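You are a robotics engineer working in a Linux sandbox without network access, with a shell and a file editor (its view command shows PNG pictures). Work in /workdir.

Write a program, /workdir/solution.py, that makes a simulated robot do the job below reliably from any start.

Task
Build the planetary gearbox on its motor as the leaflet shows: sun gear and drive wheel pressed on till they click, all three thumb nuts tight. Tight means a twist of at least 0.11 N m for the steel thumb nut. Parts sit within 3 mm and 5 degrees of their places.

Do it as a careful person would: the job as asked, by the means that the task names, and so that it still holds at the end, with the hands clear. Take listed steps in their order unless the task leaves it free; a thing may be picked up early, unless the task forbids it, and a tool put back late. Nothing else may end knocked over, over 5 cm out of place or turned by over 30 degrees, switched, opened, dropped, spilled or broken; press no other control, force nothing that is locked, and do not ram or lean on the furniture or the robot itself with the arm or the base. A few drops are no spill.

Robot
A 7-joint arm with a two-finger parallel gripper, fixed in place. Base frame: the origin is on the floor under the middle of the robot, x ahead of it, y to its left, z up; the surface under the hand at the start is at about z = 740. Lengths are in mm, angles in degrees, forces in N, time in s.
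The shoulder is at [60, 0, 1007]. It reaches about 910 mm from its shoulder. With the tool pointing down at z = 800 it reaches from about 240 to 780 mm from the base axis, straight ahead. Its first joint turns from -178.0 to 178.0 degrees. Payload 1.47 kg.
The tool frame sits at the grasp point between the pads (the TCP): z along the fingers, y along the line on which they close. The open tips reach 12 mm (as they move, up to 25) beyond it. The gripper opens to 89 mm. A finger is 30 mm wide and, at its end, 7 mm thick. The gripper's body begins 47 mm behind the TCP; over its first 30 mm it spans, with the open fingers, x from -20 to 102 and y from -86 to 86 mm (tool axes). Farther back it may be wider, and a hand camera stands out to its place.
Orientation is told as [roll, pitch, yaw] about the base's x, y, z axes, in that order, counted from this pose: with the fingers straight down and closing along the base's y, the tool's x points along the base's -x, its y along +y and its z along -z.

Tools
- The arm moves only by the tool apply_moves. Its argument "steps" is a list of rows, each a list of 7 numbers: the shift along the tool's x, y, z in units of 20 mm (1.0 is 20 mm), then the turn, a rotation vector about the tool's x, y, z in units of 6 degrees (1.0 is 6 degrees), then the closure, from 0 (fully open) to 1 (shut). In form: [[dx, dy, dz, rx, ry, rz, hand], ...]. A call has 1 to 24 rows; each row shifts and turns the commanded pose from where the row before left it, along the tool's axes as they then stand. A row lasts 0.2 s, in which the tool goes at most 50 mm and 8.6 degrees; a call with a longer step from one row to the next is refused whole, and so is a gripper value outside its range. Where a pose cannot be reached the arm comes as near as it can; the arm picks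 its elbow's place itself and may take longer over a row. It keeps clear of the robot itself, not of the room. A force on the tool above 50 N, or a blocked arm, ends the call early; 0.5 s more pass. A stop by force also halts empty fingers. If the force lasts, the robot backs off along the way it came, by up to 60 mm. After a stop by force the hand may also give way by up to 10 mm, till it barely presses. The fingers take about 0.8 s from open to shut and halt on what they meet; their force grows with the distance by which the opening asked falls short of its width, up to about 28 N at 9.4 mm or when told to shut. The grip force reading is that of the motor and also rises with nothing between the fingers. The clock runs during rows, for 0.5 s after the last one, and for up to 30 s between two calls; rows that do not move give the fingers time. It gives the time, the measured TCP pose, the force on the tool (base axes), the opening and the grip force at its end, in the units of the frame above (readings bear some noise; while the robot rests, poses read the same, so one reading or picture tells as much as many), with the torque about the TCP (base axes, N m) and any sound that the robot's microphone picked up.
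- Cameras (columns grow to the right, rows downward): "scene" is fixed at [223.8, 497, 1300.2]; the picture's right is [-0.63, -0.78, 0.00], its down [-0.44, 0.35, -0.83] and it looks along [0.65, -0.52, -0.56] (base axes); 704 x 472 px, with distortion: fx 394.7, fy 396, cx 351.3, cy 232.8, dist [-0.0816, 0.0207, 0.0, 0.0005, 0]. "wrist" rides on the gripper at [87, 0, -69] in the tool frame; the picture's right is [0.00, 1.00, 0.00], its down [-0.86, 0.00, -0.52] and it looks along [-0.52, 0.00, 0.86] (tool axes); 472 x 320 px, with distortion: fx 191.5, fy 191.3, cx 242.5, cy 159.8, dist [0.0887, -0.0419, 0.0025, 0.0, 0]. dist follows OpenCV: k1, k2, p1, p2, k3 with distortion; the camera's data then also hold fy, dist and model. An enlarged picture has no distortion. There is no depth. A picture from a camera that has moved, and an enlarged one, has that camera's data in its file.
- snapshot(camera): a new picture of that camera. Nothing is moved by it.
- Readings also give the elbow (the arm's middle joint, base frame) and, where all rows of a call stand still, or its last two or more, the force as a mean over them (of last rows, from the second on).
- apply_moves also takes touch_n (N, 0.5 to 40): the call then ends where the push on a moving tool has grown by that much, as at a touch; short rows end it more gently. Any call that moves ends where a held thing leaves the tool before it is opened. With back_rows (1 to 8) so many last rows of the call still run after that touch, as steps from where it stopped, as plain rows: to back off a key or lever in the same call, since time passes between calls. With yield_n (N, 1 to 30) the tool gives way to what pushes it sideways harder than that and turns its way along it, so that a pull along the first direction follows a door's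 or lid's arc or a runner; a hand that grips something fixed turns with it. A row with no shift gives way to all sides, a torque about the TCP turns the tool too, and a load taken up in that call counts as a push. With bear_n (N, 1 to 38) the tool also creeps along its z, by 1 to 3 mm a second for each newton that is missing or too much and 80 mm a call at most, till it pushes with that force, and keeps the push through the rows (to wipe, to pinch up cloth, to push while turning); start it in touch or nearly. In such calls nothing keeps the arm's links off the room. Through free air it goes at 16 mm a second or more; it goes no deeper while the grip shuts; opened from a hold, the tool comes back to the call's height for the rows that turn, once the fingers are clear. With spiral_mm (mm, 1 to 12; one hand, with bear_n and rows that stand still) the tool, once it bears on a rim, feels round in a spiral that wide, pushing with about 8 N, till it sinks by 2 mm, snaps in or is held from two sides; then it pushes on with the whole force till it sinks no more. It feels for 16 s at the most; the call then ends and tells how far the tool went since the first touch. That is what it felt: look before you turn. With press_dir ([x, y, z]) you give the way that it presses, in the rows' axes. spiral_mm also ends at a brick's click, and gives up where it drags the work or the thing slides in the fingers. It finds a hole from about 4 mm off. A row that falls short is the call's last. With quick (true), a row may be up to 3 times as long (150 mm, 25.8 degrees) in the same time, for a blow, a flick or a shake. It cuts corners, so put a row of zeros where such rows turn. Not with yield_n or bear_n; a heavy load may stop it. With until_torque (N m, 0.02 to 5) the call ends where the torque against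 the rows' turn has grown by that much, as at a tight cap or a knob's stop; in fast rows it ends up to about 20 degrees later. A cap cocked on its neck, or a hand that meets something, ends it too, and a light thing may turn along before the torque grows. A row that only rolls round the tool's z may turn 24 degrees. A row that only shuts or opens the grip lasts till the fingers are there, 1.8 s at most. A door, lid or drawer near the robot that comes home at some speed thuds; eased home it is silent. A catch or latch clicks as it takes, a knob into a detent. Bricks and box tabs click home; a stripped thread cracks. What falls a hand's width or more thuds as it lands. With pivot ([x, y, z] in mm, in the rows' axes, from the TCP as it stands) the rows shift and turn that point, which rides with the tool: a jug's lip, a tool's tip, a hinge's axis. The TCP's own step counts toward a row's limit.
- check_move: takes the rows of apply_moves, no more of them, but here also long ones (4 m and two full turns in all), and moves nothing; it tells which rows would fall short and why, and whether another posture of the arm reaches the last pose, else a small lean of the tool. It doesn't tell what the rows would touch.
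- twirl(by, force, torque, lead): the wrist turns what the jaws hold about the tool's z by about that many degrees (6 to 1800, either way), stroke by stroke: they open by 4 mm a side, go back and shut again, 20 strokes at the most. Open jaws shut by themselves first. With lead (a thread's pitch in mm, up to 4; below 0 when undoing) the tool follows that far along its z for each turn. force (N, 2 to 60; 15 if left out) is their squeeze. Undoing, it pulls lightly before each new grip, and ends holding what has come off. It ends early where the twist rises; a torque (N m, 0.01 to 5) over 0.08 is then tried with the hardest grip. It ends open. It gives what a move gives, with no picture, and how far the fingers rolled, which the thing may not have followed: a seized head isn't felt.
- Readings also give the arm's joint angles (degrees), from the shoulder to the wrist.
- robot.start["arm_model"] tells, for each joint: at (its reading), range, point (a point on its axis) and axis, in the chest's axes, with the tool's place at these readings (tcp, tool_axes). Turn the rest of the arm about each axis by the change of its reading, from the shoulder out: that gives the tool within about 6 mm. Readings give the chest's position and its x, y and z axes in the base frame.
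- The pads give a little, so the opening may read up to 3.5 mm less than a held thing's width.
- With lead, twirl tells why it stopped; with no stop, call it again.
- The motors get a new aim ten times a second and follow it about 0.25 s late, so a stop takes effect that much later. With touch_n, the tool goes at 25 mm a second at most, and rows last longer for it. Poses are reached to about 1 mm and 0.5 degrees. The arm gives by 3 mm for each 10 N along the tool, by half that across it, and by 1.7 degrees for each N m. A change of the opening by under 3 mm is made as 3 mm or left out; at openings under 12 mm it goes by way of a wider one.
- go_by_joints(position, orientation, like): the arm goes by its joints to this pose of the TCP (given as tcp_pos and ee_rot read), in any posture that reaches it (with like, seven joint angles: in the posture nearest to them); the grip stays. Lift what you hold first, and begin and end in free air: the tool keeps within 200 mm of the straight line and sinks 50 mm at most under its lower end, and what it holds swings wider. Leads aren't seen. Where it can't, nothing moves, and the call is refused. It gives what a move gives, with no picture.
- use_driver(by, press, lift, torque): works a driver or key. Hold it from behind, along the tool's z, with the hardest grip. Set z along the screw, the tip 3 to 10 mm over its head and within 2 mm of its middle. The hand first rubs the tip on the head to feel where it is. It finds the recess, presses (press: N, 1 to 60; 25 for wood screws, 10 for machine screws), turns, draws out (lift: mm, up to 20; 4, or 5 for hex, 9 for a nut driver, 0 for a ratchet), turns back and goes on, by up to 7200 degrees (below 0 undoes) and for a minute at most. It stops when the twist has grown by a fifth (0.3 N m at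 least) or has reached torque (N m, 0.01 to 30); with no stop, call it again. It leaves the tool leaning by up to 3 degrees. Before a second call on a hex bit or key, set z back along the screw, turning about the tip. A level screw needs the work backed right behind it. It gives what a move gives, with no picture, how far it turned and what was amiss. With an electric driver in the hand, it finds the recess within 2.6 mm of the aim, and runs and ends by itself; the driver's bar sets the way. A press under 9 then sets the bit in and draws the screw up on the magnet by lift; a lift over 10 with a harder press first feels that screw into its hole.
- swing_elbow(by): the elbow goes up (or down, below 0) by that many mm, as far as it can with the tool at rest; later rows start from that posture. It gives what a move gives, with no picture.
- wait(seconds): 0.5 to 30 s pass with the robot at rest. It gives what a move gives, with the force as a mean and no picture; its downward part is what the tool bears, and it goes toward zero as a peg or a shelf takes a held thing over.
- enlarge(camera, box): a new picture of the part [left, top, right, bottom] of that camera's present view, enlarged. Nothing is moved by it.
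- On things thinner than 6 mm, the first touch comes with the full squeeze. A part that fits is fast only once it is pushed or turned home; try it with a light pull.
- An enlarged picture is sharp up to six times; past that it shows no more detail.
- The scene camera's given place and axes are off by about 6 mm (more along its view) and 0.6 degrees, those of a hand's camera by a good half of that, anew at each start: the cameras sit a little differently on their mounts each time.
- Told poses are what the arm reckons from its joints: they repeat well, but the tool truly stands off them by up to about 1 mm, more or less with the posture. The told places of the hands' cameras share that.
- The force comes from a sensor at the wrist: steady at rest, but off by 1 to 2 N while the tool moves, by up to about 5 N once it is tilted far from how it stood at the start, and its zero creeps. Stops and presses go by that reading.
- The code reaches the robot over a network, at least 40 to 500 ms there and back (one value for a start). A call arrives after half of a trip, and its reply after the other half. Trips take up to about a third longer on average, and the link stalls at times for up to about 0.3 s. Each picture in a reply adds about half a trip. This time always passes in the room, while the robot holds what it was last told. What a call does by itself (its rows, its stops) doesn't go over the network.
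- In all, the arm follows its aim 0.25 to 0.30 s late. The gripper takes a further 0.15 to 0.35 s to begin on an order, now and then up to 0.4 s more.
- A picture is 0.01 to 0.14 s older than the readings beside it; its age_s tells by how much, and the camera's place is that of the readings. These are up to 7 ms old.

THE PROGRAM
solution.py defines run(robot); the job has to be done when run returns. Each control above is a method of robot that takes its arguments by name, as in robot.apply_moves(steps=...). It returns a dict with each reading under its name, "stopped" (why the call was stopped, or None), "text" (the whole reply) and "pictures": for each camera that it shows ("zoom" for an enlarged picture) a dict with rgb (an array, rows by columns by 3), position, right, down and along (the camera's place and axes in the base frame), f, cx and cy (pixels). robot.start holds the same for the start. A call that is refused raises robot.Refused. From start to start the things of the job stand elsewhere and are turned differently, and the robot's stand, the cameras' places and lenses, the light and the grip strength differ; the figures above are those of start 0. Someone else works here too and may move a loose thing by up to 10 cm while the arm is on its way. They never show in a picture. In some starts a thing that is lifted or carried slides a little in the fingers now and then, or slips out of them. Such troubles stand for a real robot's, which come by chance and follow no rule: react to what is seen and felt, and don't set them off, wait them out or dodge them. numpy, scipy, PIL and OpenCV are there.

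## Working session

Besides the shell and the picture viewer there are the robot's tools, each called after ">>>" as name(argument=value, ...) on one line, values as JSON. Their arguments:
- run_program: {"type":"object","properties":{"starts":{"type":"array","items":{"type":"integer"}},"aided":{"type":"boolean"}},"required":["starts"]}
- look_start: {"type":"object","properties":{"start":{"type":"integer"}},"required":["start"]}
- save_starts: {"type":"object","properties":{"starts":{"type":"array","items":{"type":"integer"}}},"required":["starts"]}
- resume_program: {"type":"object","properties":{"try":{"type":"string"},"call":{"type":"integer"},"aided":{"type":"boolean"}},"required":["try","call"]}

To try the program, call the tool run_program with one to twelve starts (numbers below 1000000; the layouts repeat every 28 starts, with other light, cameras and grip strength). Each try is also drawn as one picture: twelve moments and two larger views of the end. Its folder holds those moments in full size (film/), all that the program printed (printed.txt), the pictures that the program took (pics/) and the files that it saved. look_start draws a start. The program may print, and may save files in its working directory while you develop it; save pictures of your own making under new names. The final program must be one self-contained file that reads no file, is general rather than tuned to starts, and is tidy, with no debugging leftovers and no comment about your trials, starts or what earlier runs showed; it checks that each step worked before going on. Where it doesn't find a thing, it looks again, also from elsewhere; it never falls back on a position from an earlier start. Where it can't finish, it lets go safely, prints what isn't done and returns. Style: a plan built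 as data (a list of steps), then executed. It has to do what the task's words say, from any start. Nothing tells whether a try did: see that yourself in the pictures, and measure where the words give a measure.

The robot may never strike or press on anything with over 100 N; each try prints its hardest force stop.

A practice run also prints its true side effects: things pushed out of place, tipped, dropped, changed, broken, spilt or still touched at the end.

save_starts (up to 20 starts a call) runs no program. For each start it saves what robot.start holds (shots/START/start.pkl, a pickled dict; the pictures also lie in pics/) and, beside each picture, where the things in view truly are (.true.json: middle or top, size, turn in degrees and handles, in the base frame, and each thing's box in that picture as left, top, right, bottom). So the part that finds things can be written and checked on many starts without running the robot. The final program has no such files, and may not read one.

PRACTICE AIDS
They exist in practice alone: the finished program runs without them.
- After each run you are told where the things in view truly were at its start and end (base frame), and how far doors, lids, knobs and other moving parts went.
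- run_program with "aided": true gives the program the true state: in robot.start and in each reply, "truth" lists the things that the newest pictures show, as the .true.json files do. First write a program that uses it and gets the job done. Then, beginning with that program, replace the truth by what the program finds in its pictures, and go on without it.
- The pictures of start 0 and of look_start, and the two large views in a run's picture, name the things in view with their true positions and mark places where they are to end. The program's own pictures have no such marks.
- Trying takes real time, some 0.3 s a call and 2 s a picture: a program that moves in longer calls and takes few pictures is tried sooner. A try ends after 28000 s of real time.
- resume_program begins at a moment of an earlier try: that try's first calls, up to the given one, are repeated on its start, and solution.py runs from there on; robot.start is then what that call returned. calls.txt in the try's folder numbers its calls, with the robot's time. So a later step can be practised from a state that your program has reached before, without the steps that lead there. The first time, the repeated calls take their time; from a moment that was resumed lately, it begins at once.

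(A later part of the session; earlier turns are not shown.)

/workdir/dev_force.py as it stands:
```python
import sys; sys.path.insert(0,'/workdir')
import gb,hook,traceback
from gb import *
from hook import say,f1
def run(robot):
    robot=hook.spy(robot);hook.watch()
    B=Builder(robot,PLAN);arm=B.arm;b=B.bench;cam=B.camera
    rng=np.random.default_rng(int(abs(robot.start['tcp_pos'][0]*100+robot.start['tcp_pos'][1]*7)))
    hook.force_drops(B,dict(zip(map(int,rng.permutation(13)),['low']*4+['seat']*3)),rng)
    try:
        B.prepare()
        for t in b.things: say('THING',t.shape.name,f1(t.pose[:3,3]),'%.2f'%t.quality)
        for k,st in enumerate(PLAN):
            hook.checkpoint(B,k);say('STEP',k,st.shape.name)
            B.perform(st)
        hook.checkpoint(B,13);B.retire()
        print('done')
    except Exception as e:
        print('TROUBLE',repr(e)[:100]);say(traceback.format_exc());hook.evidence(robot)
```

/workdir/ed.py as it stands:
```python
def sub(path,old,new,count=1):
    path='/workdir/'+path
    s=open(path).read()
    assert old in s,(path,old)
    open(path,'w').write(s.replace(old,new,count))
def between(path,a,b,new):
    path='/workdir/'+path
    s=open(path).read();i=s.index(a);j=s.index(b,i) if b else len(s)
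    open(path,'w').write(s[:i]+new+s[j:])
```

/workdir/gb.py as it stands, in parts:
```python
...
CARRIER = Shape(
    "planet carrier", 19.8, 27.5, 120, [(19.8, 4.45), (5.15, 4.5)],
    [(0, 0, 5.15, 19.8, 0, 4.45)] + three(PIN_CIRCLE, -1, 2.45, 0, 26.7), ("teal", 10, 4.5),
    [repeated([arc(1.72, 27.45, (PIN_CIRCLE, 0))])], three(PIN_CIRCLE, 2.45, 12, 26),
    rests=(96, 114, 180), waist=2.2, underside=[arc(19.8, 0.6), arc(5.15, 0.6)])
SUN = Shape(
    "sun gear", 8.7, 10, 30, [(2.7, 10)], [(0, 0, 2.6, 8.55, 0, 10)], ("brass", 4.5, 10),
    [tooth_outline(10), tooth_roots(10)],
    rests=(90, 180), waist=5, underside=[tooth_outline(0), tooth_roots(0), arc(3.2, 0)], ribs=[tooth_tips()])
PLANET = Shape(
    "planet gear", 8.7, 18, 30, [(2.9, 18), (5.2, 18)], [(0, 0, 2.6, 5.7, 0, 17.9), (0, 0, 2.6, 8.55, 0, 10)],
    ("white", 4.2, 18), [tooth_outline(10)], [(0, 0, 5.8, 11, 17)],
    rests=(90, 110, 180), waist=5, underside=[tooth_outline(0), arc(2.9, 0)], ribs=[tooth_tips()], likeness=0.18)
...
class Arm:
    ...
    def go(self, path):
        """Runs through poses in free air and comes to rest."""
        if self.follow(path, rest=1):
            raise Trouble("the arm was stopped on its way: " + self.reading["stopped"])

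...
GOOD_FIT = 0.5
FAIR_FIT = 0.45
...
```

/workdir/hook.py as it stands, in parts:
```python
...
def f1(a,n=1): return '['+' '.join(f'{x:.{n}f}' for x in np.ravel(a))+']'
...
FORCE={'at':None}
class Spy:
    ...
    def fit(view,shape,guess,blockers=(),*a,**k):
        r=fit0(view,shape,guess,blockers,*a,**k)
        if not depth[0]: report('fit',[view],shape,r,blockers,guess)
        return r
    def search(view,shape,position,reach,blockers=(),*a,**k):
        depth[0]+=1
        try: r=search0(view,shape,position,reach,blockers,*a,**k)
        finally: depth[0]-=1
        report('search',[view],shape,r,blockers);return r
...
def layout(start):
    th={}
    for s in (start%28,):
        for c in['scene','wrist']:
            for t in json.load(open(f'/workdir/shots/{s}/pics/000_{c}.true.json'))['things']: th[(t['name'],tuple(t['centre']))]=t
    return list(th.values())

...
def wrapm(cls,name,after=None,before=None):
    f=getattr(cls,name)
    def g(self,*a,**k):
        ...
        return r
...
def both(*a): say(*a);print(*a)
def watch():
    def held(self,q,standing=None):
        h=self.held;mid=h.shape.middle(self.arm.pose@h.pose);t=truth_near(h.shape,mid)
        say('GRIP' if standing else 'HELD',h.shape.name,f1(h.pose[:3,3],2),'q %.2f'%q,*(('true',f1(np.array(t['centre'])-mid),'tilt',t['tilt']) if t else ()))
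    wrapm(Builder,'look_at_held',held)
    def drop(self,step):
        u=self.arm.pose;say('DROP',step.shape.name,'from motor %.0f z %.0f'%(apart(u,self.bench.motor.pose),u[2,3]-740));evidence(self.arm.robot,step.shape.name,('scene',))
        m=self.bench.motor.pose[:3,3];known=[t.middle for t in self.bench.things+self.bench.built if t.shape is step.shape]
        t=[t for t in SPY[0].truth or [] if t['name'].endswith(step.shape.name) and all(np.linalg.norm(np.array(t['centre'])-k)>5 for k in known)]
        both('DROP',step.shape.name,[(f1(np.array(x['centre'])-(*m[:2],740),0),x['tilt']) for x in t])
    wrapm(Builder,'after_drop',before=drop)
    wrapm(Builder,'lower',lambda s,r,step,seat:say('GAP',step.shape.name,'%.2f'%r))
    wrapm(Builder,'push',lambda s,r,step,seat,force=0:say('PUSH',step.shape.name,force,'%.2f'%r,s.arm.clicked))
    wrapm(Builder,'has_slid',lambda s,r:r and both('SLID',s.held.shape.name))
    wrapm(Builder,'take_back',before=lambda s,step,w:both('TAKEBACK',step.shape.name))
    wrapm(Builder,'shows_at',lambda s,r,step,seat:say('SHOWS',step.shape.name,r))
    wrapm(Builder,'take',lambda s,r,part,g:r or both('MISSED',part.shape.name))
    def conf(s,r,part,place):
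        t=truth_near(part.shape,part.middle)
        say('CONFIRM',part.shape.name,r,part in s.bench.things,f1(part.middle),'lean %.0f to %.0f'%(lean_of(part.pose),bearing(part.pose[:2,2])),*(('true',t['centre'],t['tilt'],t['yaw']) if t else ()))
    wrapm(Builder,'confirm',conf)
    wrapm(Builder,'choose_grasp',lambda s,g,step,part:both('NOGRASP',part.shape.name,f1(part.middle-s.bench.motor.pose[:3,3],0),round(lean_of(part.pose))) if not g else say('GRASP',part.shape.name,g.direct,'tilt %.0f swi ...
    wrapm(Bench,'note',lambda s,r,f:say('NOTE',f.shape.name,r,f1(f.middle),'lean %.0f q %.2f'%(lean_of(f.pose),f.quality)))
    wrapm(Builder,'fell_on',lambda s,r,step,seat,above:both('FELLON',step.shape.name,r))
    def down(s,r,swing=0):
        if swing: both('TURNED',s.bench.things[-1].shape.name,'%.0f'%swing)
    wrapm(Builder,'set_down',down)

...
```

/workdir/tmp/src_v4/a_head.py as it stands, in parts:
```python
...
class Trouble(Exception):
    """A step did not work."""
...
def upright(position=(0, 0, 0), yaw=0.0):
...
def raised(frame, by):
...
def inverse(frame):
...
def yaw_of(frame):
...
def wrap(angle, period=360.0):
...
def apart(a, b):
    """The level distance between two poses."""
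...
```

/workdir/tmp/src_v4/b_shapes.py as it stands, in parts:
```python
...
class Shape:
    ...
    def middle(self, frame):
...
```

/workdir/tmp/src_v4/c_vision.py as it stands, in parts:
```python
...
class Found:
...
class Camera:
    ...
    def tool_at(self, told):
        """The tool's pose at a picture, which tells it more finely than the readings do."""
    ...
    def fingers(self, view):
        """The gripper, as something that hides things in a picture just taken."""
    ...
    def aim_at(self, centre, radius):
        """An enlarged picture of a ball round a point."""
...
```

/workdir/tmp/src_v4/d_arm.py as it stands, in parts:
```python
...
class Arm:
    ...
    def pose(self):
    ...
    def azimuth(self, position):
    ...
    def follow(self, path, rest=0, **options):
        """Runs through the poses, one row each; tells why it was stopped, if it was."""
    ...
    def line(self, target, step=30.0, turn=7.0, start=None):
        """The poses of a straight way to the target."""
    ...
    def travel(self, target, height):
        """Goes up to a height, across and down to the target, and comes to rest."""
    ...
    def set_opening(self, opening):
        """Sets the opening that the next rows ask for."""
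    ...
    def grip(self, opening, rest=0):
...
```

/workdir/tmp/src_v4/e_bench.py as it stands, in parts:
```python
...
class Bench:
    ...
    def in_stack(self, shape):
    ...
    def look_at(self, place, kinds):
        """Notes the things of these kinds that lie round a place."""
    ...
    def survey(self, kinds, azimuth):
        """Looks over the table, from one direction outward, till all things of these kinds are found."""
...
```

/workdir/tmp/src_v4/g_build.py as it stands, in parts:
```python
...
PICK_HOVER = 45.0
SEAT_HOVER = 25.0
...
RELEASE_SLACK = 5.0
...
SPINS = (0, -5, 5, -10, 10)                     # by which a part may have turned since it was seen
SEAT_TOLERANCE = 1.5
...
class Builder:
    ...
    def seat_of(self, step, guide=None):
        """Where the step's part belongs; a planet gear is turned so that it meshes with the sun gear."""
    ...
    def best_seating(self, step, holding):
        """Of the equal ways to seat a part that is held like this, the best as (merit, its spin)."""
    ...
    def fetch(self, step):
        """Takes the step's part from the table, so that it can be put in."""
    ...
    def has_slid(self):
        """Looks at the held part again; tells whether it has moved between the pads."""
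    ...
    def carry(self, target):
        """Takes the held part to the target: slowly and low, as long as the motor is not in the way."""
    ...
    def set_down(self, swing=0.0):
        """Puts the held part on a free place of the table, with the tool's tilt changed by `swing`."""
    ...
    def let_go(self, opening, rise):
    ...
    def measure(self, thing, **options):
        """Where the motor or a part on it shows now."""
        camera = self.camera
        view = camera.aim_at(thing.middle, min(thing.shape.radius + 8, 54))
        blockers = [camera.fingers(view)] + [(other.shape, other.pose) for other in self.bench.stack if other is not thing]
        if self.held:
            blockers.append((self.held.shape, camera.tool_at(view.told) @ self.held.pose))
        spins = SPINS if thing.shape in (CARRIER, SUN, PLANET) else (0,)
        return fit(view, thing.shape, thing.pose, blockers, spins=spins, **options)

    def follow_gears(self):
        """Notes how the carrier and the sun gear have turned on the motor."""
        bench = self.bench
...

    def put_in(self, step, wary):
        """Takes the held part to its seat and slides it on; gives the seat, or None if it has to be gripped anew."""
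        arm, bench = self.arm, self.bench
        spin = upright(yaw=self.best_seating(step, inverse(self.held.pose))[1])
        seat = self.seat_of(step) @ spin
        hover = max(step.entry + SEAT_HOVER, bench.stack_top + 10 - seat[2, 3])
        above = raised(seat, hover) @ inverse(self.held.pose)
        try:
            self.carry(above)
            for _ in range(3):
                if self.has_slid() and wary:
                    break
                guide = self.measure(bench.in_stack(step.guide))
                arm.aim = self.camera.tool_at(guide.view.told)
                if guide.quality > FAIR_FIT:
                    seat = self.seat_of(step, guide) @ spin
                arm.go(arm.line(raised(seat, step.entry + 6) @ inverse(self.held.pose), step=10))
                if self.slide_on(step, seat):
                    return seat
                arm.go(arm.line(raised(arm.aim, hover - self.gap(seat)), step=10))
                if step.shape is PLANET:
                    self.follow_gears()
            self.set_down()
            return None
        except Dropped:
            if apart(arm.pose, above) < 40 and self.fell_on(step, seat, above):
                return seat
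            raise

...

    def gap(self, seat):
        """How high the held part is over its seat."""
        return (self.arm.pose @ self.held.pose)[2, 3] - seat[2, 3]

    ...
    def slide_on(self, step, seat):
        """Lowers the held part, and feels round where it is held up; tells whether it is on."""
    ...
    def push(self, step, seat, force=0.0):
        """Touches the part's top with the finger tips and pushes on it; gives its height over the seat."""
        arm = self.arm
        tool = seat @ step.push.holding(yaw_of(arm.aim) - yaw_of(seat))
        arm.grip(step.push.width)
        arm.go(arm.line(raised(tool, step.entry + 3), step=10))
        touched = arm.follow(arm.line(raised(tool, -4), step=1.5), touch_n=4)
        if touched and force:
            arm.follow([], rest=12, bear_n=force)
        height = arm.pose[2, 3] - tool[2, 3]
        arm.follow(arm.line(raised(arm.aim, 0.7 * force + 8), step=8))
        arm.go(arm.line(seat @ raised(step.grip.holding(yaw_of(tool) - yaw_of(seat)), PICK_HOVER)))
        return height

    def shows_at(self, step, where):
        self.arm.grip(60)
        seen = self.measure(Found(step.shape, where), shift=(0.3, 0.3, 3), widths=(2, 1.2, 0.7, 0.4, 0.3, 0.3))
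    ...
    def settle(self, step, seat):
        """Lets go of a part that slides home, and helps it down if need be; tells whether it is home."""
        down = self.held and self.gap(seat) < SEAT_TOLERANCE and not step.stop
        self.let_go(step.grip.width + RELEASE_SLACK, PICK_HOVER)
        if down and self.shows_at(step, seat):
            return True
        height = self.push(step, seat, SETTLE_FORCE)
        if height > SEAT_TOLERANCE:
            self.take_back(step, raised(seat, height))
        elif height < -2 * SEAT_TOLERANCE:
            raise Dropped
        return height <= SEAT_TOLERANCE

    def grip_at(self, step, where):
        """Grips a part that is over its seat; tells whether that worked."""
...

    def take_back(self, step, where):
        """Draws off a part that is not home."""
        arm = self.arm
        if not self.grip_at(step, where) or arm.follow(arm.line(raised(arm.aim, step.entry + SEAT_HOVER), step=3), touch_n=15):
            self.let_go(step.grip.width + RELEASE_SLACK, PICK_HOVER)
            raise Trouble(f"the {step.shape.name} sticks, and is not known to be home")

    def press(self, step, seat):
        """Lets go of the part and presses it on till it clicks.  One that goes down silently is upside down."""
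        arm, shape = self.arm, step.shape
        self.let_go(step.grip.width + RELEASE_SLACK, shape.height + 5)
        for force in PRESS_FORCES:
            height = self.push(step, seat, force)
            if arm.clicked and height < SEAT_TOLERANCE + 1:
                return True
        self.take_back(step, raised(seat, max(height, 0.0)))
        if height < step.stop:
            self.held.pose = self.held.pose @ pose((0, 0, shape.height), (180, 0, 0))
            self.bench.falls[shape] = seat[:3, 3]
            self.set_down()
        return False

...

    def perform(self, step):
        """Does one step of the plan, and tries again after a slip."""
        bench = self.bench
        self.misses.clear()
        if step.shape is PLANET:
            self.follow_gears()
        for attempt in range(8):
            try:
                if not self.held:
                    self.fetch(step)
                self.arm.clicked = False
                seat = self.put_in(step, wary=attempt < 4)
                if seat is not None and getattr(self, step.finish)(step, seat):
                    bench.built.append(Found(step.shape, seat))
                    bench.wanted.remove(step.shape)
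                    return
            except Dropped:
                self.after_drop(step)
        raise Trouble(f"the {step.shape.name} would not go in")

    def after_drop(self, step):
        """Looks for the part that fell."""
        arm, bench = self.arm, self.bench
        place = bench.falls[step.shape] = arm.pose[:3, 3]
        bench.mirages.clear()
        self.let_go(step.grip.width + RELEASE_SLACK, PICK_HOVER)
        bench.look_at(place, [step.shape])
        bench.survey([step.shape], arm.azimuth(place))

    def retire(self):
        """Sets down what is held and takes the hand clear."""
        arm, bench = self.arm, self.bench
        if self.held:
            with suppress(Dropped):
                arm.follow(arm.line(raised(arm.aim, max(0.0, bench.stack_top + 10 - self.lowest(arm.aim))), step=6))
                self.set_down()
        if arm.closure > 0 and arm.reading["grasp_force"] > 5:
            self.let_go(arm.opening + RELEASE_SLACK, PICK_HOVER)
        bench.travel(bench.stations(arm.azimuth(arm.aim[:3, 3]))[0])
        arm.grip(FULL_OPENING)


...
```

```bash
cd /workdir; cat > tmp/e1.py <<'EOF'
import sys; sys.path.insert(0,'/workdir')
from ed import *
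G='src/g_build.py'
between(G,'    def put_in(self, step, wary):','    def gap(self, seat):','''    def hover(self, step):
        """The height over its seat at which the part is clear of all that is built."""
        return max(step.entry + SEAT_HOVER, self.bench.stack_top + 10 - self.seat_of(step)[2, 3])

    def put_in(self, step, wary):
        """Takes the held part to its seat and slides it on; gives the seat, or None if it has to be gripped anew."""
        arm, bench = self.arm, self.bench
        spin = upright(yaw=self.best_seating(step, inverse(self.held.pose))[1])
        seat = self.seat_of(step) @ spin
        self.carry(raised(seat, self.hover(step)) @ inverse(self.held.pose))
        for _ in range(3):
            if self.has_slid() and wary:
                break
            guide = self.measure(bench.in_stack(step.guide))
            arm.aim = self.camera.tool_at(guide.view.told)
            if guide.quality > FAIR_FIT:
                seat = self.seat_of(step, guide) @ spin
            arm.go(arm.line(raised(seat, step.entry + 6) @ inverse(self.held.pose), step=10))
            if self.slide_on(step, seat):
                return seat
            arm.go(arm.line(raised(arm.aim, self.hover(step) - self.gap(seat)), step=10))
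            if step.shape is PLANET:
                self.follow_gears()
        self.set_down()
        return None

''')
sub(G,'''        view = camera.aim_at(thing.middle, min(thing.shape.radius + 8, 54))
        blockers = [camera.fingers(view)] + [(other.shape, other.pose) for other in self.bench.stack if other is not thing]
        if self.held:
            blockers.append((self.held.shape, camera.tool_at(view.told) @ self.held.pose))
        spins = SPINS if thing.shape in (CARRIER, SUN, PLANET) else (0,)
        return fit(view, thing.shape, thing.pose, blockers, spins=spins, **options)
''','''        view = camera.aim_at(thing.middle, min(thing.shape.radius + 8, 54))
        spins = SPINS if thing.shape in (CARRIER, SUN, PLANET) else (0,)
        return fit(view, thing.shape, thing.pose, self.blockers(view, thing), spins=spins, **options)

    def blockers(self, view, thing=None):
        """All that may hide a thing on the motor in a picture just taken."""
        held = [(self.held.shape, self.camera.tool_at(view.told) @ self.held.pose)] if self.held else []
        return [self.camera.fingers(view)] + [(other.shape, other.pose) for other in self.bench.stack if other is not thing] + held
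''')
sub(G,'''        camera = self.camera
        view = camera.aim_at(thing.middle, min(thing.shape.radius + 8, 54))
        spins''','''        view = self.camera.aim_at(thing.middle, min(thing.shape.radius + 8, 54))
        spins''')
sub(G,'''yaw_of(seat)), PICK_HOVER)))
        return height
''','''yaw_of(seat)), PICK_HOVER)))
        if height < -2 * SEAT_TOLERANCE:
            raise Dropped
        return height
''')
sub(G,'''            self.take_back(step, raised(seat, height))
        elif height < -2 * SEAT_TOLERANCE:
            raise Dropped
''','''            self.take_back(step, raised(seat, height))
''')
between(G,'    def take_back(self, step, where):','    def press(self, step, seat):','''    def draw_off(self, step, where):
        """Grips a part that is over its seat and lifts it clear; tells whether that worked."""
        arm = self.arm
        if self.grip_at(step, where) and not arm.follow(arm.line(raised(arm.aim, self.hover(step)), step=3), touch_n=15):
            return True
        self.let_go(step.grip.width + RELEASE_SLACK, PICK_HOVER)
        return False

    def take_back(self, step, where):
        """Draws off a part that is not home."""
        if not self.draw_off(step, where):
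            raise Trouble(f"the {step.shape.name} sticks, and is not known to be home")

''')
between(G,'    def perform(self, step):','    def retire(self):','''    def perform(self, step):
        """Does one step of the plan, and tries again after a slip."""
        bench, dropped = self.bench, False
        self.misses.clear()
        if step.shape is PLANET:
            self.follow_gears()
        for attempt in range(8):
            try:
                seat, dropped = self.recover(step) if dropped else None, False
                if seat is None and not self.held:
                    self.fetch(step)
                self.arm.clicked = False
                if seat is None:
                    seat = self.put_in(step, wary=attempt < 4)
                if seat is not None and getattr(self, step.finish)(step, seat):
                    bench.built.append(Found(step.shape, seat))
                    bench.wanted.remove(step.shape)
                    return
            except Dropped:
                dropped = True
        raise Trouble(f"the {step.shape.name} would not go in")

    def recover(self, step):
        """Looks for the part that fell; gives its seat if it has gone on there by itself."""
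        arm, bench, shape = self.arm, self.bench, step.shape
        place = bench.falls[shape] = arm.pose[:3, 3]
        near_seat = self.held and apart(arm.pose, self.seat_of(step)) < 100
        bench.mirages.clear()
        self.let_go(step.grip.width + RELEASE_SLACK, PICK_HOVER)
        if near_seat:
            seat, part = self.look_at_seat(step)
            twist = part and shape.period and wrap(yaw_of(part.pose) - yaw_of(seat), shape.period)
            if part and apart(part.pose, seat) < SEAT_TOLERANCE and abs(twist) < 4:
                return seat
            if part and self.draw_off(step, part.pose):
                self.set_down()
                return None
        bench.look_at(place, [shape])
        bench.survey([shape], arm.azimuth(place))
        return None

    def look_at_seat(self, step):
        """The step's seat, with its part if that stands on or close beside it."""
        shape, holding = step.shape, step.grip.holding
        (_, spin), turn = max((self.best_seating(step, holding(turn)), turn) for turn in step.grip.turns)
        seat = self.seat_of(step) @ upright(yaw=spin)
        self.arm.set_opening(60)
        self.bench.travel(raised(seat, self.hover(step)) @ holding(turn))
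        view = self.camera.aim_at(shape.middle(raised(seat, step.entry / 2)), shape.radius + step.entry / 3 + 12)
        finds = [search(view, shape, raised(seat, gap)[:3, 3], 8, self.blockers(view), slack=3)
                 for gap in np.arange(0, step.entry + 6, 4)]
        finds = [found for found in finds if found and found.quality > GOOD_FIT and found.pose[2, 3] > seat[2, 3] - 2]
        return seat, max(finds, key=lambda found: found.quality, default=None)

''')
H='hook.py'
sub(H,"wrapm(Builder,'after_drop',before=drop)","wrapm(Builder,'recover',before=drop)")
sub(H,"""    wrapm(Builder,'fell_on',lambda s,r,step,seat,above:both('FELLON',step.shape.name,r))""",
"""    wrapm(Builder,'look_at_seat',lambda s,r,step:both('ATSEAT',step.shape.name,r[1] and f1(r[1].pose[:3,3]-r[0][:3,3])+' %.0f q %.2f'%(wrap(yaw_of(r[1].pose)-yaw_of(r[0]),step.shape.period or 1),r[1].quality)))""")
EOF
python3 tmp/e1.py && ./build.sh && python3 -c "import gb"; grep -n "def force_drops" -A22 hook.py | head -5; cat t8.py | head -30
```

```text
132:def force_drops(B,modes,rng,radii=(35,110)):
133-    """Opens the fingers once in each of these steps: low, high (near the motor) or over the seat."""
134-    todo=dict(modes);put=Builder.put_in;go=Arm.go;armed=[None,0]
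135-    def put_in(self,step,wary):
136-        k=[i for i,s in enumerate(PLAN) if s is step][0]
# offline feasibility of grasps over all layouts
import pickle,time,sys
from hook import *
NAMES={s.name:s for s in KINDS};NAMES['filament drive wheel']=WHEEL
class R: pass
rng=np.random.default_rng(0)
MOT={0:(597,101),11:(697,47),20:(695,-50),17:(646,102),16:(596,0),3:(695,-50),7:(647,50),26:(596,0),4:(596,150),1:(596,100),15:(149,-546)}
for s in MOT:
    r=R();r.start=pickle.load(open(f'shots/{s}/start.pkl','rb'))
    B=Builder(r,PLAN);b=B.bench
    b.things=[Found(MOTOR,upright((*MOT[s],787.8),-90 if s==15 else 0))]
    for t in layout(s):
        if t['name'] in NAMES: b.things.append(Found(NAMES[t['name']],upright((*t['centre'][:2],740),rng.uniform(0,360) if NAMES[t['name']].period else 0)))
    b.places=[t.pose[:2,3] for t in b.things];out=[];t0=time.time()
    for st in PLAN:
        if b.of_kind(st.shape):
            p=b.of_kind(st.shape)[0]
            try:
                g=B.choose_grasp(st,p)
                m=B.best_seating(st,g.holding)[0] if g.direct else max(B.best_seating(st,st.grip.holding(t))[0] for t in st.grip.turns[:6])
                out.append(f"{st.shape.name[:2]}:{'' if g.direct else 'R%d '%tilt_of(g.holding)}{B.table_merit(g,p):.0f}/{m:.1f}")
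            except Trouble as e: out.append(f'{st.shape.name} FAIL r{np.hypot(p.pose[0,3]-60,p.pose[1,3]):.0f}')
            b.things.remove(p)
        b.built.append(Found(st.shape,B.seat_of(st)@upright(yaw=rng.uniform(-7,7)*(st.shape in (CARRIER,SUN)))))
    print(s,'%.1fs'%(time.time()-t0),'|'.join(out))
```

```bash
cd /workdir; cat > tmp/e2.py <<'EOF'
import sys; sys.path.insert(0,'/workdir')
from ed import *
H='hook.py'
between(H,"            if name=='apply_moves' and FORCE['at'] is not None:","            except s.r.Refused","""            cut=False
            if name=='apply_moves' and FORCE['at'] is not None:
                k=FORCE['at']
                if k<len(kw['steps']):
                    kw['steps']=kw['steps'][:k+2]+[[0.0]*7]
                    for row in kw['steps'][k:]: row[6]=FORCE['closure']
                    cut=True;FORCE['at']=None
                else: FORCE['at']-=len(kw['steps'])
            try:
                r=getattr(s.r,name)(**kw)
                if cut: r=dict(r,stopped='forced: the held thing left the tool')
""")
EOF
python3 tmp/e2.py; sed -i "s/\['low'\]\*4+\['seat'\]\*3/['seat']*3/" dev_force.py; cp dev_force.py solution.py; python3 -c "import hook"
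```

```text
(no output)
```

>>> run_program(starts=[212,213,214,215,216,217,218,219,220,221,222,223], aided=true)

```text
start 212: the program ran to its end; ended at 823 s after 444 calls; force stops 0; side effects: none; picture: runs/025_start212/film.png
truly, at the start (base frame, mm): planet carrier middle [571.0, 232.0, 754.0], turned 125.0 degrees; planet gear middle [669.0, 37.0, 749.0], turned -38.0 degrees; planet gear middle [692.0, 79.0, 749.0], turned -21.0 degrees; planet gear middle [561.0, 292.0, 749.0], turned 154.0 degrees; ring gear middle [581.0, -126.0, 754.0], turned -108.0 degrees; output carrier middle [699.0, -331.0, 758.0], turned -44.0 degrees; gearbox cover middle [502.0, -3.0, 747.0], turned -136.0 degrees; output bearing middle [834.0, -218.0, 743.0], turned 102.0 degrees; sun gear middle [673.0, 257.0, 745.0], turned 77.0 degrees; steel thumb nut middle [501.0, 117.0, 748.0], turned -118.0 degrees; steel thumb nut middle [667.0, 121.0, 748.0], turned -100.0 degrees; steel thumb nut middle [686.0, -181.0, 748.0], turned 170.0 degrees; filament drive wheel middle [539.0, -230.0, 749.0], turned 82.0 degrees
truly, at the end (base frame, mm): ring gear middle [604.0, 0.0, 802.0], turned -90.0 degrees; gearbox cover middle [594.0, -6.0, 824.0], turned 150.0 degrees; output bearing middle [597.0, 0.0, 829.0], turned 122.0 degrees; steel thumb nut middle [579.0, 31.0, 830.0], turned -150.0 degrees; steel thumb nut middle [579.0, -31.0, 830.0], turned -141.0 degrees; steel thumb nut middle [633.0, 0.0, 830.0], turned -160.0 degrees; filament drive wheel middle [597.0, 0.0, 842.0], turned 94.0 degrees; leaflet middle [904.0, 103.0, 873.0], turned -93.0 degrees
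FORCE seat planet gear r 15
DROP planet gear [('[15 -1 61]', 0)]
ATSEAT planet gear [1.4 0.0 2.5] -3 q 0.86
FORCE seat steel thumb nut r 36
DROP steel thumb nut [('[-18 -32 96]', 0)]
ATSEAT steel thumb nut [1.8 -0.0 7.8] 0 q 0.81
FORCE seat drive wheel r 0
DROP drive wheel [('[-0 -1 103]', 0)]
ATSEAT drive wheel [0.7 0.1 1.0] 0 q 0.89
done

start 213: the program ran to its end; ended at 909 s after 507 calls; force stops 0; side effects: none; picture: runs/025_start213/film.png
truly, at the start (base frame, mm): planet carrier middle [684.0, 271.0, 754.0], turned 153.0 degrees; planet gear middle [733.0, 117.0, 749.0], turned -129.0 degrees; planet gear middle [556.0, 315.0, 749.0], turned 163.0 degrees; planet gear middle [517.0, 190.0, 749.0], turned -50.0 degrees; ring gear middle [404.0, -32.0, 754.0], turned 97.0 degrees; output carrier middle [794.0, -164.0, 758.0], turned 68.0 degrees; gearbox cover middle [690.0, -78.0, 747.0], turned 179.0 degrees; output bearing middle [670.0, 193.0, 743.0], turned -132.0 degrees; sun gear middle [708.0, 328.0, 745.0], turned -27.0 degrees; steel thumb nut middle [680.0, -11.0, 748.0], turned 138.0 degrees; steel thumb nut middle [817.0, 313.0, 748.0], turned 64.0 degrees; steel thumb nut middle [623.0, 230.0, 748.0], turned 172.0 degrees; filament drive wheel middle [518.0, -45.0, 749.0], turned -99.0 degrees
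truly, at the end (base frame, mm): ring gear middle [644.0, 94.0, 802.0], turned 150.0 degrees; output carrier middle [647.0, 100.0, 828.0], turned 29.0 degrees; gearbox cover middle [644.0, 94.0, 824.0], turned 150.0 degrees; output bearing middle [647.0, 100.0, 829.0], turned -133.0 degrees; steel thumb nut middle [629.0, 131.0, 830.0], turned 143.0 degrees; steel thumb nut middle [682.0, 100.0, 830.0], turned 54.0 degrees; steel thumb nut middle [629.0, 70.0, 830.0], turned 136.0 degrees; filament drive wheel middle [647.0, 100.0, 842.0], turned -70.0 degrees
FORCE seat planet carrier r 0
DROP planet carrier [('[0 0 62]', 0)]
ATSEAT planet carrier [0.6 -0.1 0.1] -3 q 0.88
FORCE seat steel thumb nut r 35
DROP steel thumb nut [('[35 0 96]', 0)]
ATSEAT steel thumb nut [-0.9 -0.0 5.1] 0 q 0.92
FORCE seat steel thumb nut r 35
DROP steel thumb nut [('[-18 31 96]', 0)]
ATSEAT steel thumb nut [-1.0 -0.3 4.9] 0 q 0.88
done

start 214: the program ran to its end; ended at 341 s after 194 calls; force stops 0; side effects: none; picture: runs/025_start214/film.png
truly, at the start (base frame, mm): planet carrier middle [565.0, 30.0, 754.0], turned 95.0 degrees; planet gear middle [646.0, 304.0, 749.0], turned 109.0 degrees; planet gear middle [525.0, -52.0, 749.0], turned 175.0 degrees; planet gear middle [542.0, 127.0, 749.0], turned -70.0 degrees; ring gear middle [732.0, -233.0, 754.0], turned 14.0 degrees; output carrier middle [606.0, -239.0, 758.0], turned -66.0 degrees; gearbox cover middle [593.0, -354.0, 747.0], turned -168.0 degrees; output bearing middle [591.0, -121.0, 743.0], turned -56.0 degrees; sun gear middle [570.0, -36.0, 745.0], turned -89.0 degrees; steel thumb nut middle [744.0, -105.0, 748.0], turned 60.0 degrees; steel thumb nut middle [738.0, 89.0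, 748.0], turned 54.0 degrees; steel thumb nut middle [805.0, 16.0, 748.0], turned 179.0 degrees; filament drive wheel middle [756.0, -62.0, 749.0], turned 120.0 degrees
truly, at the end (base frame, mm): planet carrier middle [647.0, -50.0, 802.0], turned 36.0 degrees; planet gear middle [638.0, -38.0, 801.0], turned 55.0 degrees; planet gear middle [676.0, -223.0, 748.0], turned 141.0 degrees; planet gear middle [662.0, -48.0, 801.0], turned -61.0 degrees; ring gear middle [732.0, -233.0, 754.0], turned 14.0 degrees; output carrier middle [606.0, -239.0, 758.0], turned -66.0 degrees; gearbox cover middle [593.0, -354.0, 747.0], turned -168.0 degrees; output bearing middle [591.0, -121.0, 743.0], turned -56.0 degrees; sun gear middle [647.0, -50.0, 797.0], turned 61.0 degrees; steel thumb nut middle [744.0, -105.0, 748.0], turned 60.0 degrees; steel thumb nut middle [738.0, 89.0, 748.0], turned 54.0 degrees; steel thumb nut middle [805.0, 16.0, 748.0], turned 179.0 degrees; filament drive wheel middle [756.0, -62.0, 749.0], turned 120.0 degrees; leaflet middle [949.0, 24.0, 873.0], turned -86.0 degrees
FORCE seat planet gear r 15
DROP planet gear [('[-2 -1 70]', 111)]
ATSEAT planet gear None
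TAKEBACK planet gear
MISSED planet gear
TROUBLE Trouble('the planet gear sticks, and is not known to be home')

start 215: the program ran to its end; ended at 792 s after 506 calls; force stops 0; side effects: none; picture: runs/025_start215/film.png
truly, at the start (base frame, mm): planet carrier middle [683.0, 215.0, 754.0], turned -150.0 degrees; planet gear middle [663.0, -62.0, 749.0], turned 26.0 degrees; planet gear middle [637.0, -19.0, 749.0], turned -120.0 degrees; planet gear middle [777.0, 315.0, 749.0], turned -138.0 degrees; ring gear middle [519.0, 46.0, 754.0], turned 115.0 degrees; output carrier middle [746.0, -142.0, 758.0], turned 35.0 degrees; gearbox cover middle [780.0, 27.0, 747.0], turned -162.0 degrees; output bearing middle [518.0, -149.0, 743.0], turned -43.0 degrees; sun gear middle [621.0, 374.0, 745.0], turned 62.0 degrees; steel thumb nut middle [719.0, 297.0, 748.0], turned 100.0 degrees; steel thumb nut middle [600.0, -78.0, 748.0], turned -91.0 degrees; steel thumb nut middle [770.0, 200.0, 748.0], turned 165.0 degrees; filament drive wheel middle [599.0, -152.0, 749.0], turned -37.0 degrees
truly, at the end (base frame, mm): planet carrier middle [647.0, 100.0, 802.0], turned 157.0 degrees; planet gear middle [663.0, -62.0, 749.0], turned 26.0 degrees; planet gear middle [637.0, -19.0, 749.0], turned -120.0 degrees; planet gear middle [777.0, 315.0, 749.0], turned -138.0 degrees; ring gear middle [519.0, 46.0, 754.0], turned 115.0 degrees; output carrier middle [746.0, -142.0, 758.0], turned 35.0 degrees; gearbox cover middle [780.0, 27.0, 747.0], turned -162.0 degrees; output bearing middle [518.0, -149.0, 743.0], turned -43.0 degrees; sun gear middle [621.0, 374.0, 745.0], turned 62.0 degrees; steel thumb nut middle [719.0,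 297.0, 748.0], turned 100.0 degrees; steel thumb nut middle [600.0, -78.0, 748.0], turned -91.0 degrees; steel thumb nut middle [770.0, 200.0, 748.0], turned 165.0 degrees; filament drive wheel middle [599.0, -152.0, 749.0], turned -37.0 degrees
FORCE seat planet carrier r 0
DROP planet carrier [('[-0 -0 62]', 0)]
ATSEAT planet carrier [0.3 -0.4 -0.1] 1 q 0.88
DROP planet carrier [('[-1 -0 96]', 0)]
TROUBLE Trouble('no planet carrier was found')

start 216: the program ran to its end; ended at 1843 s after 589 calls; force stops 0; side effects: none; picture: runs/025_start216/film.png
truly, at the start (base frame, mm): planet carrier middle [740.0, 42.0, 754.0], turned -29.0 degrees; planet gear middle [789.0, -27.0, 749.0], turned -93.0 degrees; planet gear middle [858.0, 68.0, 749.0], turned -6.0 degrees; planet gear middle [624.0, -150.0, 749.0], turned -177.0 degrees; ring gear middle [807.0, -344.0, 754.0], turned -54.0 degrees; output carrier middle [675.0, -328.0, 758.0], turned 29.0 degrees; gearbox cover middle [519.0, -262.0, 747.0], turned 131.0 degrees; output bearing middle [722.0, -163.0, 743.0], turned -82.0 degrees; steel thumb nut middle [673.0, 133.0, 748.0], turned -122.0 degrees; steel thumb nut middle [771.0, 101.0, 748.0], turned -30.0 degrees; steel thumb nut middle [521.0, 2.0, 748.0], turned -132.0 degrees; filament drive wheel middle [663.0, -154.0, 749.0], turned 118.0 degrees
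truly, at the end (base frame, mm): planet carrier middle [697.0, -50.0, 802.0], turned -89.0 degrees; planet gear middle [712.0, -50.0, 801.0], turned -102.0 degrees; planet gear middle [689.0, -37.0, 801.0], turned -42.0 degrees; planet gear middle [689.0, -63.0, 801.0], turned 48.0 degrees; ring gear middle [807.0, -344.0, 754.0], turned -54.0 degrees; output carrier middle [675.0, -328.0, 758.0], turned 29.0 degrees; gearbox cover middle [519.0, -262.0, 747.0], turned 131.0 degrees; output bearing middle [722.0, -163.0, 743.0], turned -82.0 degrees; sun gear middle [697.0, -50.0, 797.0], turned -124.0 degrees; steel thumb nut middle [673.0, 133.0, 748.0], turned -122.0 degrees; steel thumb nut middle [771.0, 101.0, 748.0], turned -30.0 degrees; steel thumb nut middle [521.0, 2.0, 748.0], turned -132.0 degrees; filament drive wheel middle [663.0, -154.0, 749.0], turned 118.0 degrees; leaflet middle [1007.0, -82.0, 873.0], turned -92.0 degrees
SLID sun gear
FORCE seat planet gear r 15
DROP planet gear [('[-9 -12 61]', 0)]
ATSEAT planet gear [-2.8 -3.9 5.9] -5 q 0.80
MISSED planet gear
NOGRASP planet gear [-31 -15 -35] 110
NOGRASP planet gear [-26 27 -35] 110
NOGRASP planet gear [-1 39 -34] 90
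NOGRASP planet gear [-31 20 -35] 110
TROUBLE Trouble('the planet gear could not be taken')

start 217: the program ran to its end; ended at 688 s after 552 calls; force stops 0; side effects: none; picture: runs/025_start217/film.png
truly, at the start (base frame, mm): planet carrier middle [426.0, 116.0, 754.0], turned 12.0 degrees; planet gear middle [502.0, 360.0, 749.0], turned 87.0 degrees; planet gear middle [461.0, 249.0, 749.0], turned -164.0 degrees; planet gear middle [511.0, 290.0, 749.0], turned 39.0 degrees; ring gear middle [509.0, -252.0, 754.0], turned -80.0 degrees; output carrier middle [741.0, 88.0, 758.0], turned 23.0 degrees; gearbox cover middle [620.0, -106.0, 747.0], turned -2.0 degrees; output bearing middle [481.0, -36.0, 743.0], turned -50.0 degrees; sun gear middle [503.0, 52.0, 745.0], turned -174.0 degrees; steel thumb nut middle [761.0, -144.0, 748.0], turned -174.0 degrees; steel thumb nut middle [586.0, 238.0, 748.0], turned -38.0 degrees; steel thumb nut middle [572.0, -37.0, 748.0], turned -169.0 degrees; filament drive wheel middle [701.0, -228.0, 749.0], turned 11.0 degrees
truly, at the end (base frame, mm): planet gear middle [612.0, 50.0, 801.0], turned 165.0 degrees; ring gear middle [604.0, 51.0, 803.0], turned -90.0 degrees; output carrier middle [741.0, 88.0, 758.0], turned 23.0 degrees; gearbox cover middle [620.0, -106.0, 747.0], turned -2.0 degrees; output bearing middle [481.0, -36.0, 743.0], turned -50.0 degrees; steel thumb nut middle [761.0, -144.0, 748.0], turned -174.0 degrees; steel thumb nut middle [586.0, 238.0, 748.0], turned -38.0 degrees; steel thumb nut middle [572.0, -37.0, 748.0], turned -169.0 degrees; filament drive wheel middle [701.0, -228.0, 749.0], turned 11.0 degrees
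FORCE seat planet gear r 15
DROP planet gear [('[-8 13 61]', 0)]
ATSEAT planet gear [1.3 -0.7 2.4] -0 q 0.84
MISSED planet gear
FORCE seat ring gear r 0
DROP ring gear [('[8 1 63]', 0)]
ATSEAT ring gear [-0.1 -0.2 -0.2] -0 q 0.82
DROP ring gear [('[8 -0 88]', 0)]
TROUBLE Trouble('no ring gear was found')

start 218: the program ran to its end; ended at 353 s after 214 calls; force stops 0; side effects: none; picture: runs/025_start218/film.png
truly, at the start (base frame, mm): planet carrier middle [661.0, -342.0, 754.0], turned 54.0 degrees; planet gear middle [460.0, -294.0, 749.0], turned -160.0 degrees; planet gear middle [551.0, -310.0, 749.0], turned -164.0 degrees; planet gear middle [407.0, -404.0, 749.0], turned -132.0 degrees; ring gear middle [355.0, -301.0, 754.0], turned -31.0 degrees; output carrier middle [300.0, -448.0, 758.0], turned -109.0 degrees; gearbox cover middle [494.0, -617.0, 747.0], turned -119.0 degrees; output bearing middle [330.0, -576.0, 743.0], turned -109.0 degrees; sun gear middle [605.0, -443.0, 745.0], turned 164.0 degrees; steel thumb nut middle [396.0, -609.0, 748.0], turned -18.0 degrees; steel thumb nut middle [589.0, -362.0, 748.0], turned -167.0 degrees; steel thumb nut middle [526.0, -343.0, 748.0], turned -123.0 degrees; filament drive wheel middle [616.0, -530.0, 749.0], turned -97.0 degrees
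truly, at the end (base frame, mm): planet carrier middle [493.0, -422.0, 802.0], turned 108.0 degrees; planet gear middle [460.0, -294.0, 749.0], turned -160.0 degrees; planet gear middle [478.0, -427.0, 801.0], turned 92.0 degrees; planet gear middle [496.0, -408.0, 801.0], turned 149.0 degrees; ring gear middle [355.0, -301.0, 754.0], turned -31.0 degrees; output carrier middle [300.0, -448.0, 758.0], turned -109.0 degrees; gearbox cover middle [494.0, -617.0, 747.0], turned -119.0 degrees; output bearing middle [330.0, -576.0, 743.0], turned -109.0 degrees; sun gear middle [493.0, -422.0, 797.0], turned 16.0 degrees; steel thumb nut middle [396.0, -609.0, 748.0], turned -18.0 degrees; steel thumb nut middle [589.0, -362.0, 748.0], turned -167.0 degrees; steel thumb nut middle [526.0, -343.0, 748.0], turned -123.0 degrees; filament drive wheel middle [616.0, -530.0, 749.0], turned -97.0 degrees; leaflet middle [677.0, -678.0, 873.0], turned -134.0 degrees
FORCE seat planet gear r 15
DROP planet gear [('[3 15 61]', 0)]
ATSEAT planet gear [-0.6 -1.5 2.9] -3 q 0.82
TAKEBACK planet gear
MISSED planet gear
TROUBLE Trouble('the planet gear sticks, and is not known to be home')

start 219: the program ran to its end; ended at 1124 s after 587 calls; force stops 0; side effects: none; picture: runs/025_start219/film.png
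truly, at the start (base frame, mm): planet carrier middle [600.0, 267.0, 754.0], turned -32.0 degrees; planet gear middle [755.0, 62.0, 749.0], turned 139.0 degrees; planet gear middle [547.0, 149.0, 749.0], turned -36.0 degrees; planet gear middle [649.0, -30.0, 749.0], turned 66.0 degrees; ring gear middle [535.0, 22.0, 754.0], turned -107.0 degrees; output carrier middle [715.0, -271.0, 758.0], turned 149.0 degrees; gearbox cover middle [736.0, -104.0, 747.0], turned -36.0 degrees; output bearing middle [591.0, -181.0, 743.0], turned 66.0 degrees; sun gear middle [654.0, 272.0, 745.0], turned -86.0 degrees; steel thumb nut middle [744.0, 197.0, 748.0], turned -31.0 degrees; steel thumb nut middle [614.0, 145.0, 748.0], turned -32.0 degrees; steel thumb nut middle [728.0, 324.0, 748.0], turned 173.0 degrees; filament drive wheel middle [541.0, -66.0, 749.0], turned 68.0 degrees; motor strap middle [607.0, -405.0, 744.0], turned -95.0 degrees; lift motor middle [592.0, -485.0, 770.0], turned -84.0 degrees; shaft coupler middle [692.0, -385.0, 752.0], turned 90.0 degrees
truly, at the end (base frame, mm): ring gear middle [644.0, 44.0, 802.0], turned 150.0 degrees; output carrier middle [647.0, 50.0, 828.0], turned 148.0 degrees; gearbox cover middle [643.0, 56.0, 824.0], turned 30.0 degrees; output bearing middle [647.0, 50.0, 829.0], turned 74.0 degrees; steel thumb nut middle [682.0, 50.0, 830.0], turned -76.0 degrees; steel thumb nut middle [629.0, 19.0, 830.0], turned -25.0 degrees; steel thumb nut middle [629.0, 81.0, 830.0], turned 141.0 degrees; filament drive wheel middle [647.0, 50.0, 842.0], turned 82.0 degrees; leaflet middle [941.0, 12.0, 873.0], turned -90.0 degrees
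FORCE seat output carrier r 0
DROP output carrier [('[-0 -0 88]', 0)]
ATSEAT output carrier [1.0 -0.2 0.6] -4 q 0.91
FORCE seat output bearing r 0
DROP output bearing [('[-0 -0 90]', 0)]
ATSEAT output bearing [1.2 -0.1 1.0] -0 q 0.85
FORCE seat steel thumb nut r 35
DROP steel thumb nut [('[-18 -30 96]', 0)]
ATSEAT steel thumb nut [0.7 -0.2 6.1] -0 q 0.82
done

start 220: the program ran to its end; ended at 837 s after 428 calls; force stops 0; side effects: none; picture: runs/025_start220/film.png
truly, at the start (base frame, mm): planet carrier middle [623.0, 200.0, 754.0], turned -42.0 degrees; planet gear middle [622.0, 273.0, 749.0], turned 133.0 degrees; planet gear middle [571.0, 325.0, 749.0], turned 49.0 degrees; planet gear middle [500.0, 208.0, 749.0], turned -92.0 degrees; ring gear middle [562.0, -167.0, 754.0], turned -29.0 degrees; output carrier middle [484.0, 46.0, 758.0], turned 88.0 degrees; gearbox cover middle [583.0, -34.0, 747.0], turned 11.0 degrees; output bearing middle [491.0, 104.0, 743.0], turned 113.0 degrees; sun gear middle [719.0, 346.0, 745.0], turned 58.0 degrees; steel thumb nut middle [438.0, -43.0, 748.0], turned 160.0 degrees; steel thumb nut middle [407.0, 274.0, 748.0], turned -136.0 degrees; steel thumb nut middle [696.0, 284.0, 748.0], turned 171.0 degrees; filament drive wheel middle [694.0, 3.0, 749.0], turned -54.0 degrees
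truly, at the end (base frame, mm): ring gear middle [593.0, 106.0, 802.0], turned 30.0 degrees; output carrier middle [597.0, 100.0, 828.0], turned 30.0 degrees; gearbox cover middle [593.0, 107.0, 824.0], turned 30.0 degrees; output bearing middle [597.0, 100.0, 829.0], turned 84.0 degrees; steel thumb nut middle [632.0, 100.0, 830.0], turned 156.0 degrees; steel thumb nut middle [579.0, 69.0, 830.0], turned 176.0 degrees; steel thumb nut middle [579.0, 131.0, 830.0], turned 124.0 degrees; filament drive wheel middle [597.0, 100.0, 842.0], turned -40.0 degrees; leaflet middle [854.0, 101.0, 873.0], turned -90.0 degrees
FORCE seat sun gear r 0
DROP sun gear [('[-0 -0 58]', 0)]
ATSEAT sun gear [0.5 0.2 1.2] 3 q 0.99
FORCE seat ring gear r 0
DROP ring gear [('[-4 6 63]', 0)]
ATSEAT ring gear [-0.7 -0.3 -0.2] 0 q 0.82
FORCE seat output bearing r 0
DROP output bearing [('[-0 -0 90]', 0)]
ATSEAT output bearing [0.8 0.6 1.0] -0 q 0.97
done

start 221: the program ran to its end; ended at 1855 s after 583 calls; force stops 0; side effects: none; picture: runs/025_start221/film.png
truly, at the start (base frame, mm): planet carrier middle [690.0, 247.0, 754.0], turned -146.0 degrees; planet gear middle [759.0, 98.0, 749.0], turned 60.0 degrees; planet gear middle [607.0, 275.0, 749.0], turned 162.0 degrees; planet gear middle [515.0, 85.0, 749.0], turned 135.0 degrees; ring gear middle [504.0, -120.0, 754.0], turned 133.0 degrees; output carrier middle [713.0, -82.0, 758.0], turned 74.0 degrees; gearbox cover middle [673.0, -185.0, 747.0], turned 158.0 degrees; output bearing middle [582.0, -249.0, 743.0], turned 83.0 degrees; sun gear middle [659.0, -48.0, 745.0], turned 128.0 degrees; steel thumb nut middle [720.0, 121.0, 748.0], turned 173.0 degrees; steel thumb nut middle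 [556.0, 292.0, 748.0], turned 23.0 degrees; steel thumb nut middle [603.0, 18.0, 748.0], turned -115.0 degrees; filament drive wheel middle [468.0, -23.0, 749.0], turned 85.0 degrees; lift motor middle [542.0, -435.0, 770.0], turned -84.0 degrees; motor strap middle [557.0, -355.0, 744.0], turned -95.0 degrees; shaft coupler middle [642.0, -335.0, 752.0], turned 90.0 degrees
truly, at the end (base frame, mm): planet carrier middle [597.0, 100.0, 802.0], turned 151.0 degrees; planet gear middle [612.0, 101.0, 801.0], turned 137.0 degrees; planet gear middle [589.0, 113.0, 801.0], turned 138.0 degrees; ring gear middle [504.0, -120.0, 754.0], turned 133.0 degrees; output carrier middle [713.0, -82.0, 758.0], turned 74.0 degrees; gearbox cover middle [673.0, -185.0, 747.0], turned 158.0 degrees; output bearing middle [582.0, -249.0, 743.0], turned 83.0 degrees; steel thumb nut middle [720.0, 121.0, 748.0], turned 173.0 degrees; steel thumb nut middle [556.0, 292.0, 748.0], turned 23.0 degrees; steel thumb nut middle [603.0, 18.0, 748.0], turned -115.0 degrees; filament drive wheel middle [468.0, -23.0, 749.0], turned 85.0 degrees; leaflet middle [909.0, 118.0, 873.0], turned -92.0 degrees
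FORCE seat planet gear r 15
DROP planet gear [('[-8 -13 61]', 0)]
ATSEAT planet gear [-2.3 -3.4 6.4] -2 q 0.84
MISSED planet gear
NOGRASP planet gear [-52 -220 -39] 90
NOGRASP planet gear [-14 34 -34] 90
TROUBLE Trouble('the planet gear could not be taken')

start 222: the program ran to its end; ended at 892 s after 471 calls; force stops 0; side effects: none; picture: runs/025_start222/film.png
truly, at the start (base frame, mm): planet carrier middle [682.0, -46.0, 754.0], turned -152.0 degrees; planet gear middle [358.0, 55.0, 749.0], turned -140.0 degrees; planet gear middle [734.0, 56.0, 749.0], turned 101.0 degrees; planet gear middle [639.0, 233.0, 749.0], turned -147.0 degrees; ring gear middle [440.0, -166.0, 754.0], turned 12.0 degrees; output carrier middle [510.0, 17.0, 758.0], turned 121.0 degrees; gearbox cover middle [579.0, -245.0, 747.0], turned -144.0 degrees; output bearing middle [744.0, -91.0, 743.0], turned -14.0 degrees; sun gear middle [568.0, 110.0, 745.0], turned 9.0 degrees; steel thumb nut middle [599.0, 169.0, 748.0], turned 104.0 degrees; steel thumb nut middle [667.0, -203.0, 748.0], turned -171.0 degrees; steel thumb nut middle [411.0, 168.0, 748.0], turned -20.0 degrees; filament drive wheel middle [534.0, 71.0, 749.0], turned 88.0 degrees
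truly, at the end (base frame, mm): ring gear middle [593.0, 6.0, 802.0], turned 30.0 degrees; output carrier middle [597.0, 0.0, 828.0], turned 153.0 degrees; gearbox cover middle [605.0, 0.0, 824.0], turned -90.0 degrees; output bearing middle [597.0, 0.0, 829.0], turned 45.0 degrees; steel thumb nut middle [579.0, -31.0, 830.0], turned 72.0 degrees; steel thumb nut middle [579.0, 31.0, 830.0], turned -175.0 degrees; steel thumb nut middle [633.0, 0.0, 830.0], turned -71.0 degrees; filament drive wheel middle [597.0, 0.0, 842.0], turned 73.0 degrees; leaflet middle [896.0, 100.0, 873.0], turned -95.0 degrees
FORCE seat planet carrier r 0
DROP planet carrier [('[0 0 62]', 0)]
ATSEAT planet carrier [0.4 0.3 0.3] -6 q 0.80
FORCE seat gearbox cover r 1
DROP gearbox cover [('[7 0 84]', 0)]
ATSEAT gearbox cover [-0.1 0.1 -0.2] -0 q 0.70
FORCE seat steel thumb nut r 35
DROP steel thumb nut [('[36 0 96]', 0)]
ATSEAT steel thumb nut [1.1 0.2 6.8] 0 q 0.92
done

start 223: the program ran to its end; ended at 949 s after 464 calls; force stops 0; side effects: none; picture: runs/025_start223/film.png
truly, at the start (base frame, mm): planet carrier middle [714.0, 402.0, 754.0], turned -101.0 degrees; planet gear middle [497.0, 290.0, 749.0], turned -133.0 degrees; planet gear middle [531.0, 189.0, 749.0], turned -85.0 degrees; planet gear middle [675.0, 304.0, 749.0], turned -153.0 degrees; ring gear middle [754.0, -112.0, 754.0], turned 153.0 degrees; output carrier middle [698.0, 73.0, 758.0], turned 78.0 degrees; gearbox cover middle [462.0, 86.0, 747.0], turned -117.0 degrees; output bearing middle [542.0, 46.0, 743.0], turned 18.0 degrees; sun gear middle [703.0, 215.0, 745.0], turned 75.0 degrees; steel thumb nut middle [495.0, -23.0, 748.0], turned -147.0 degrees; steel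 thumb nut middle [735.0, 306.0, 748.0], turned 148.0 degrees; steel thumb nut middle [661.0, 262.0, 748.0], turned -170.0 degrees; filament drive wheel middle [698.0, 164.0, 749.0], turned -23.0 degrees; motor strap middle [557.0, -355.0, 744.0], turned -95.0 degrees; shaft coupler middle [642.0, -335.0, 752.0], turned 90.0 degrees
truly, at the end (base frame, mm): ring gear middle [594.0, 94.0, 802.0], turned 150.0 degrees; output carrier middle [597.0, 100.0, 828.0], turned 31.0 degrees; gearbox cover middle [605.0, 100.0, 824.0], turned -90.0 degrees; output bearing middle [597.0, 100.0, 829.0], turned 164.0 degrees; steel thumb nut middle [579.0, 131.0, 830.0], turned -149.0 degrees; steel thumb nut middle [632.0, 100.0, 830.0], turned 114.0 degrees; steel thumb nut middle [579.0, 69.0, 830.0], turned 157.0 degrees; filament drive wheel middle [597.0, 100.0, 842.0], turned -23.0 degrees; leaflet middle [914.0, 202.0, 873.0], turned -90.0 degrees
FORCE seat sun gear r 0
DROP sun gear [('[-0 -0 58]', 0)]
ATSEAT sun gear [1.2 -0.2 3.1] -7 q 0.98
FORCE seat planet gear r 15
DROP planet gear [('[-6 -13 80]', 15)]
ATSEAT planet gear [3.4 0.2 20.1] -2 q 0.51
FORCE seat planet gear r 15
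DROP planet gear [('[15 1 61]', 0)]
ATSEAT planet gear [1.4 0.0 2.3] -4 q 0.88
done
```

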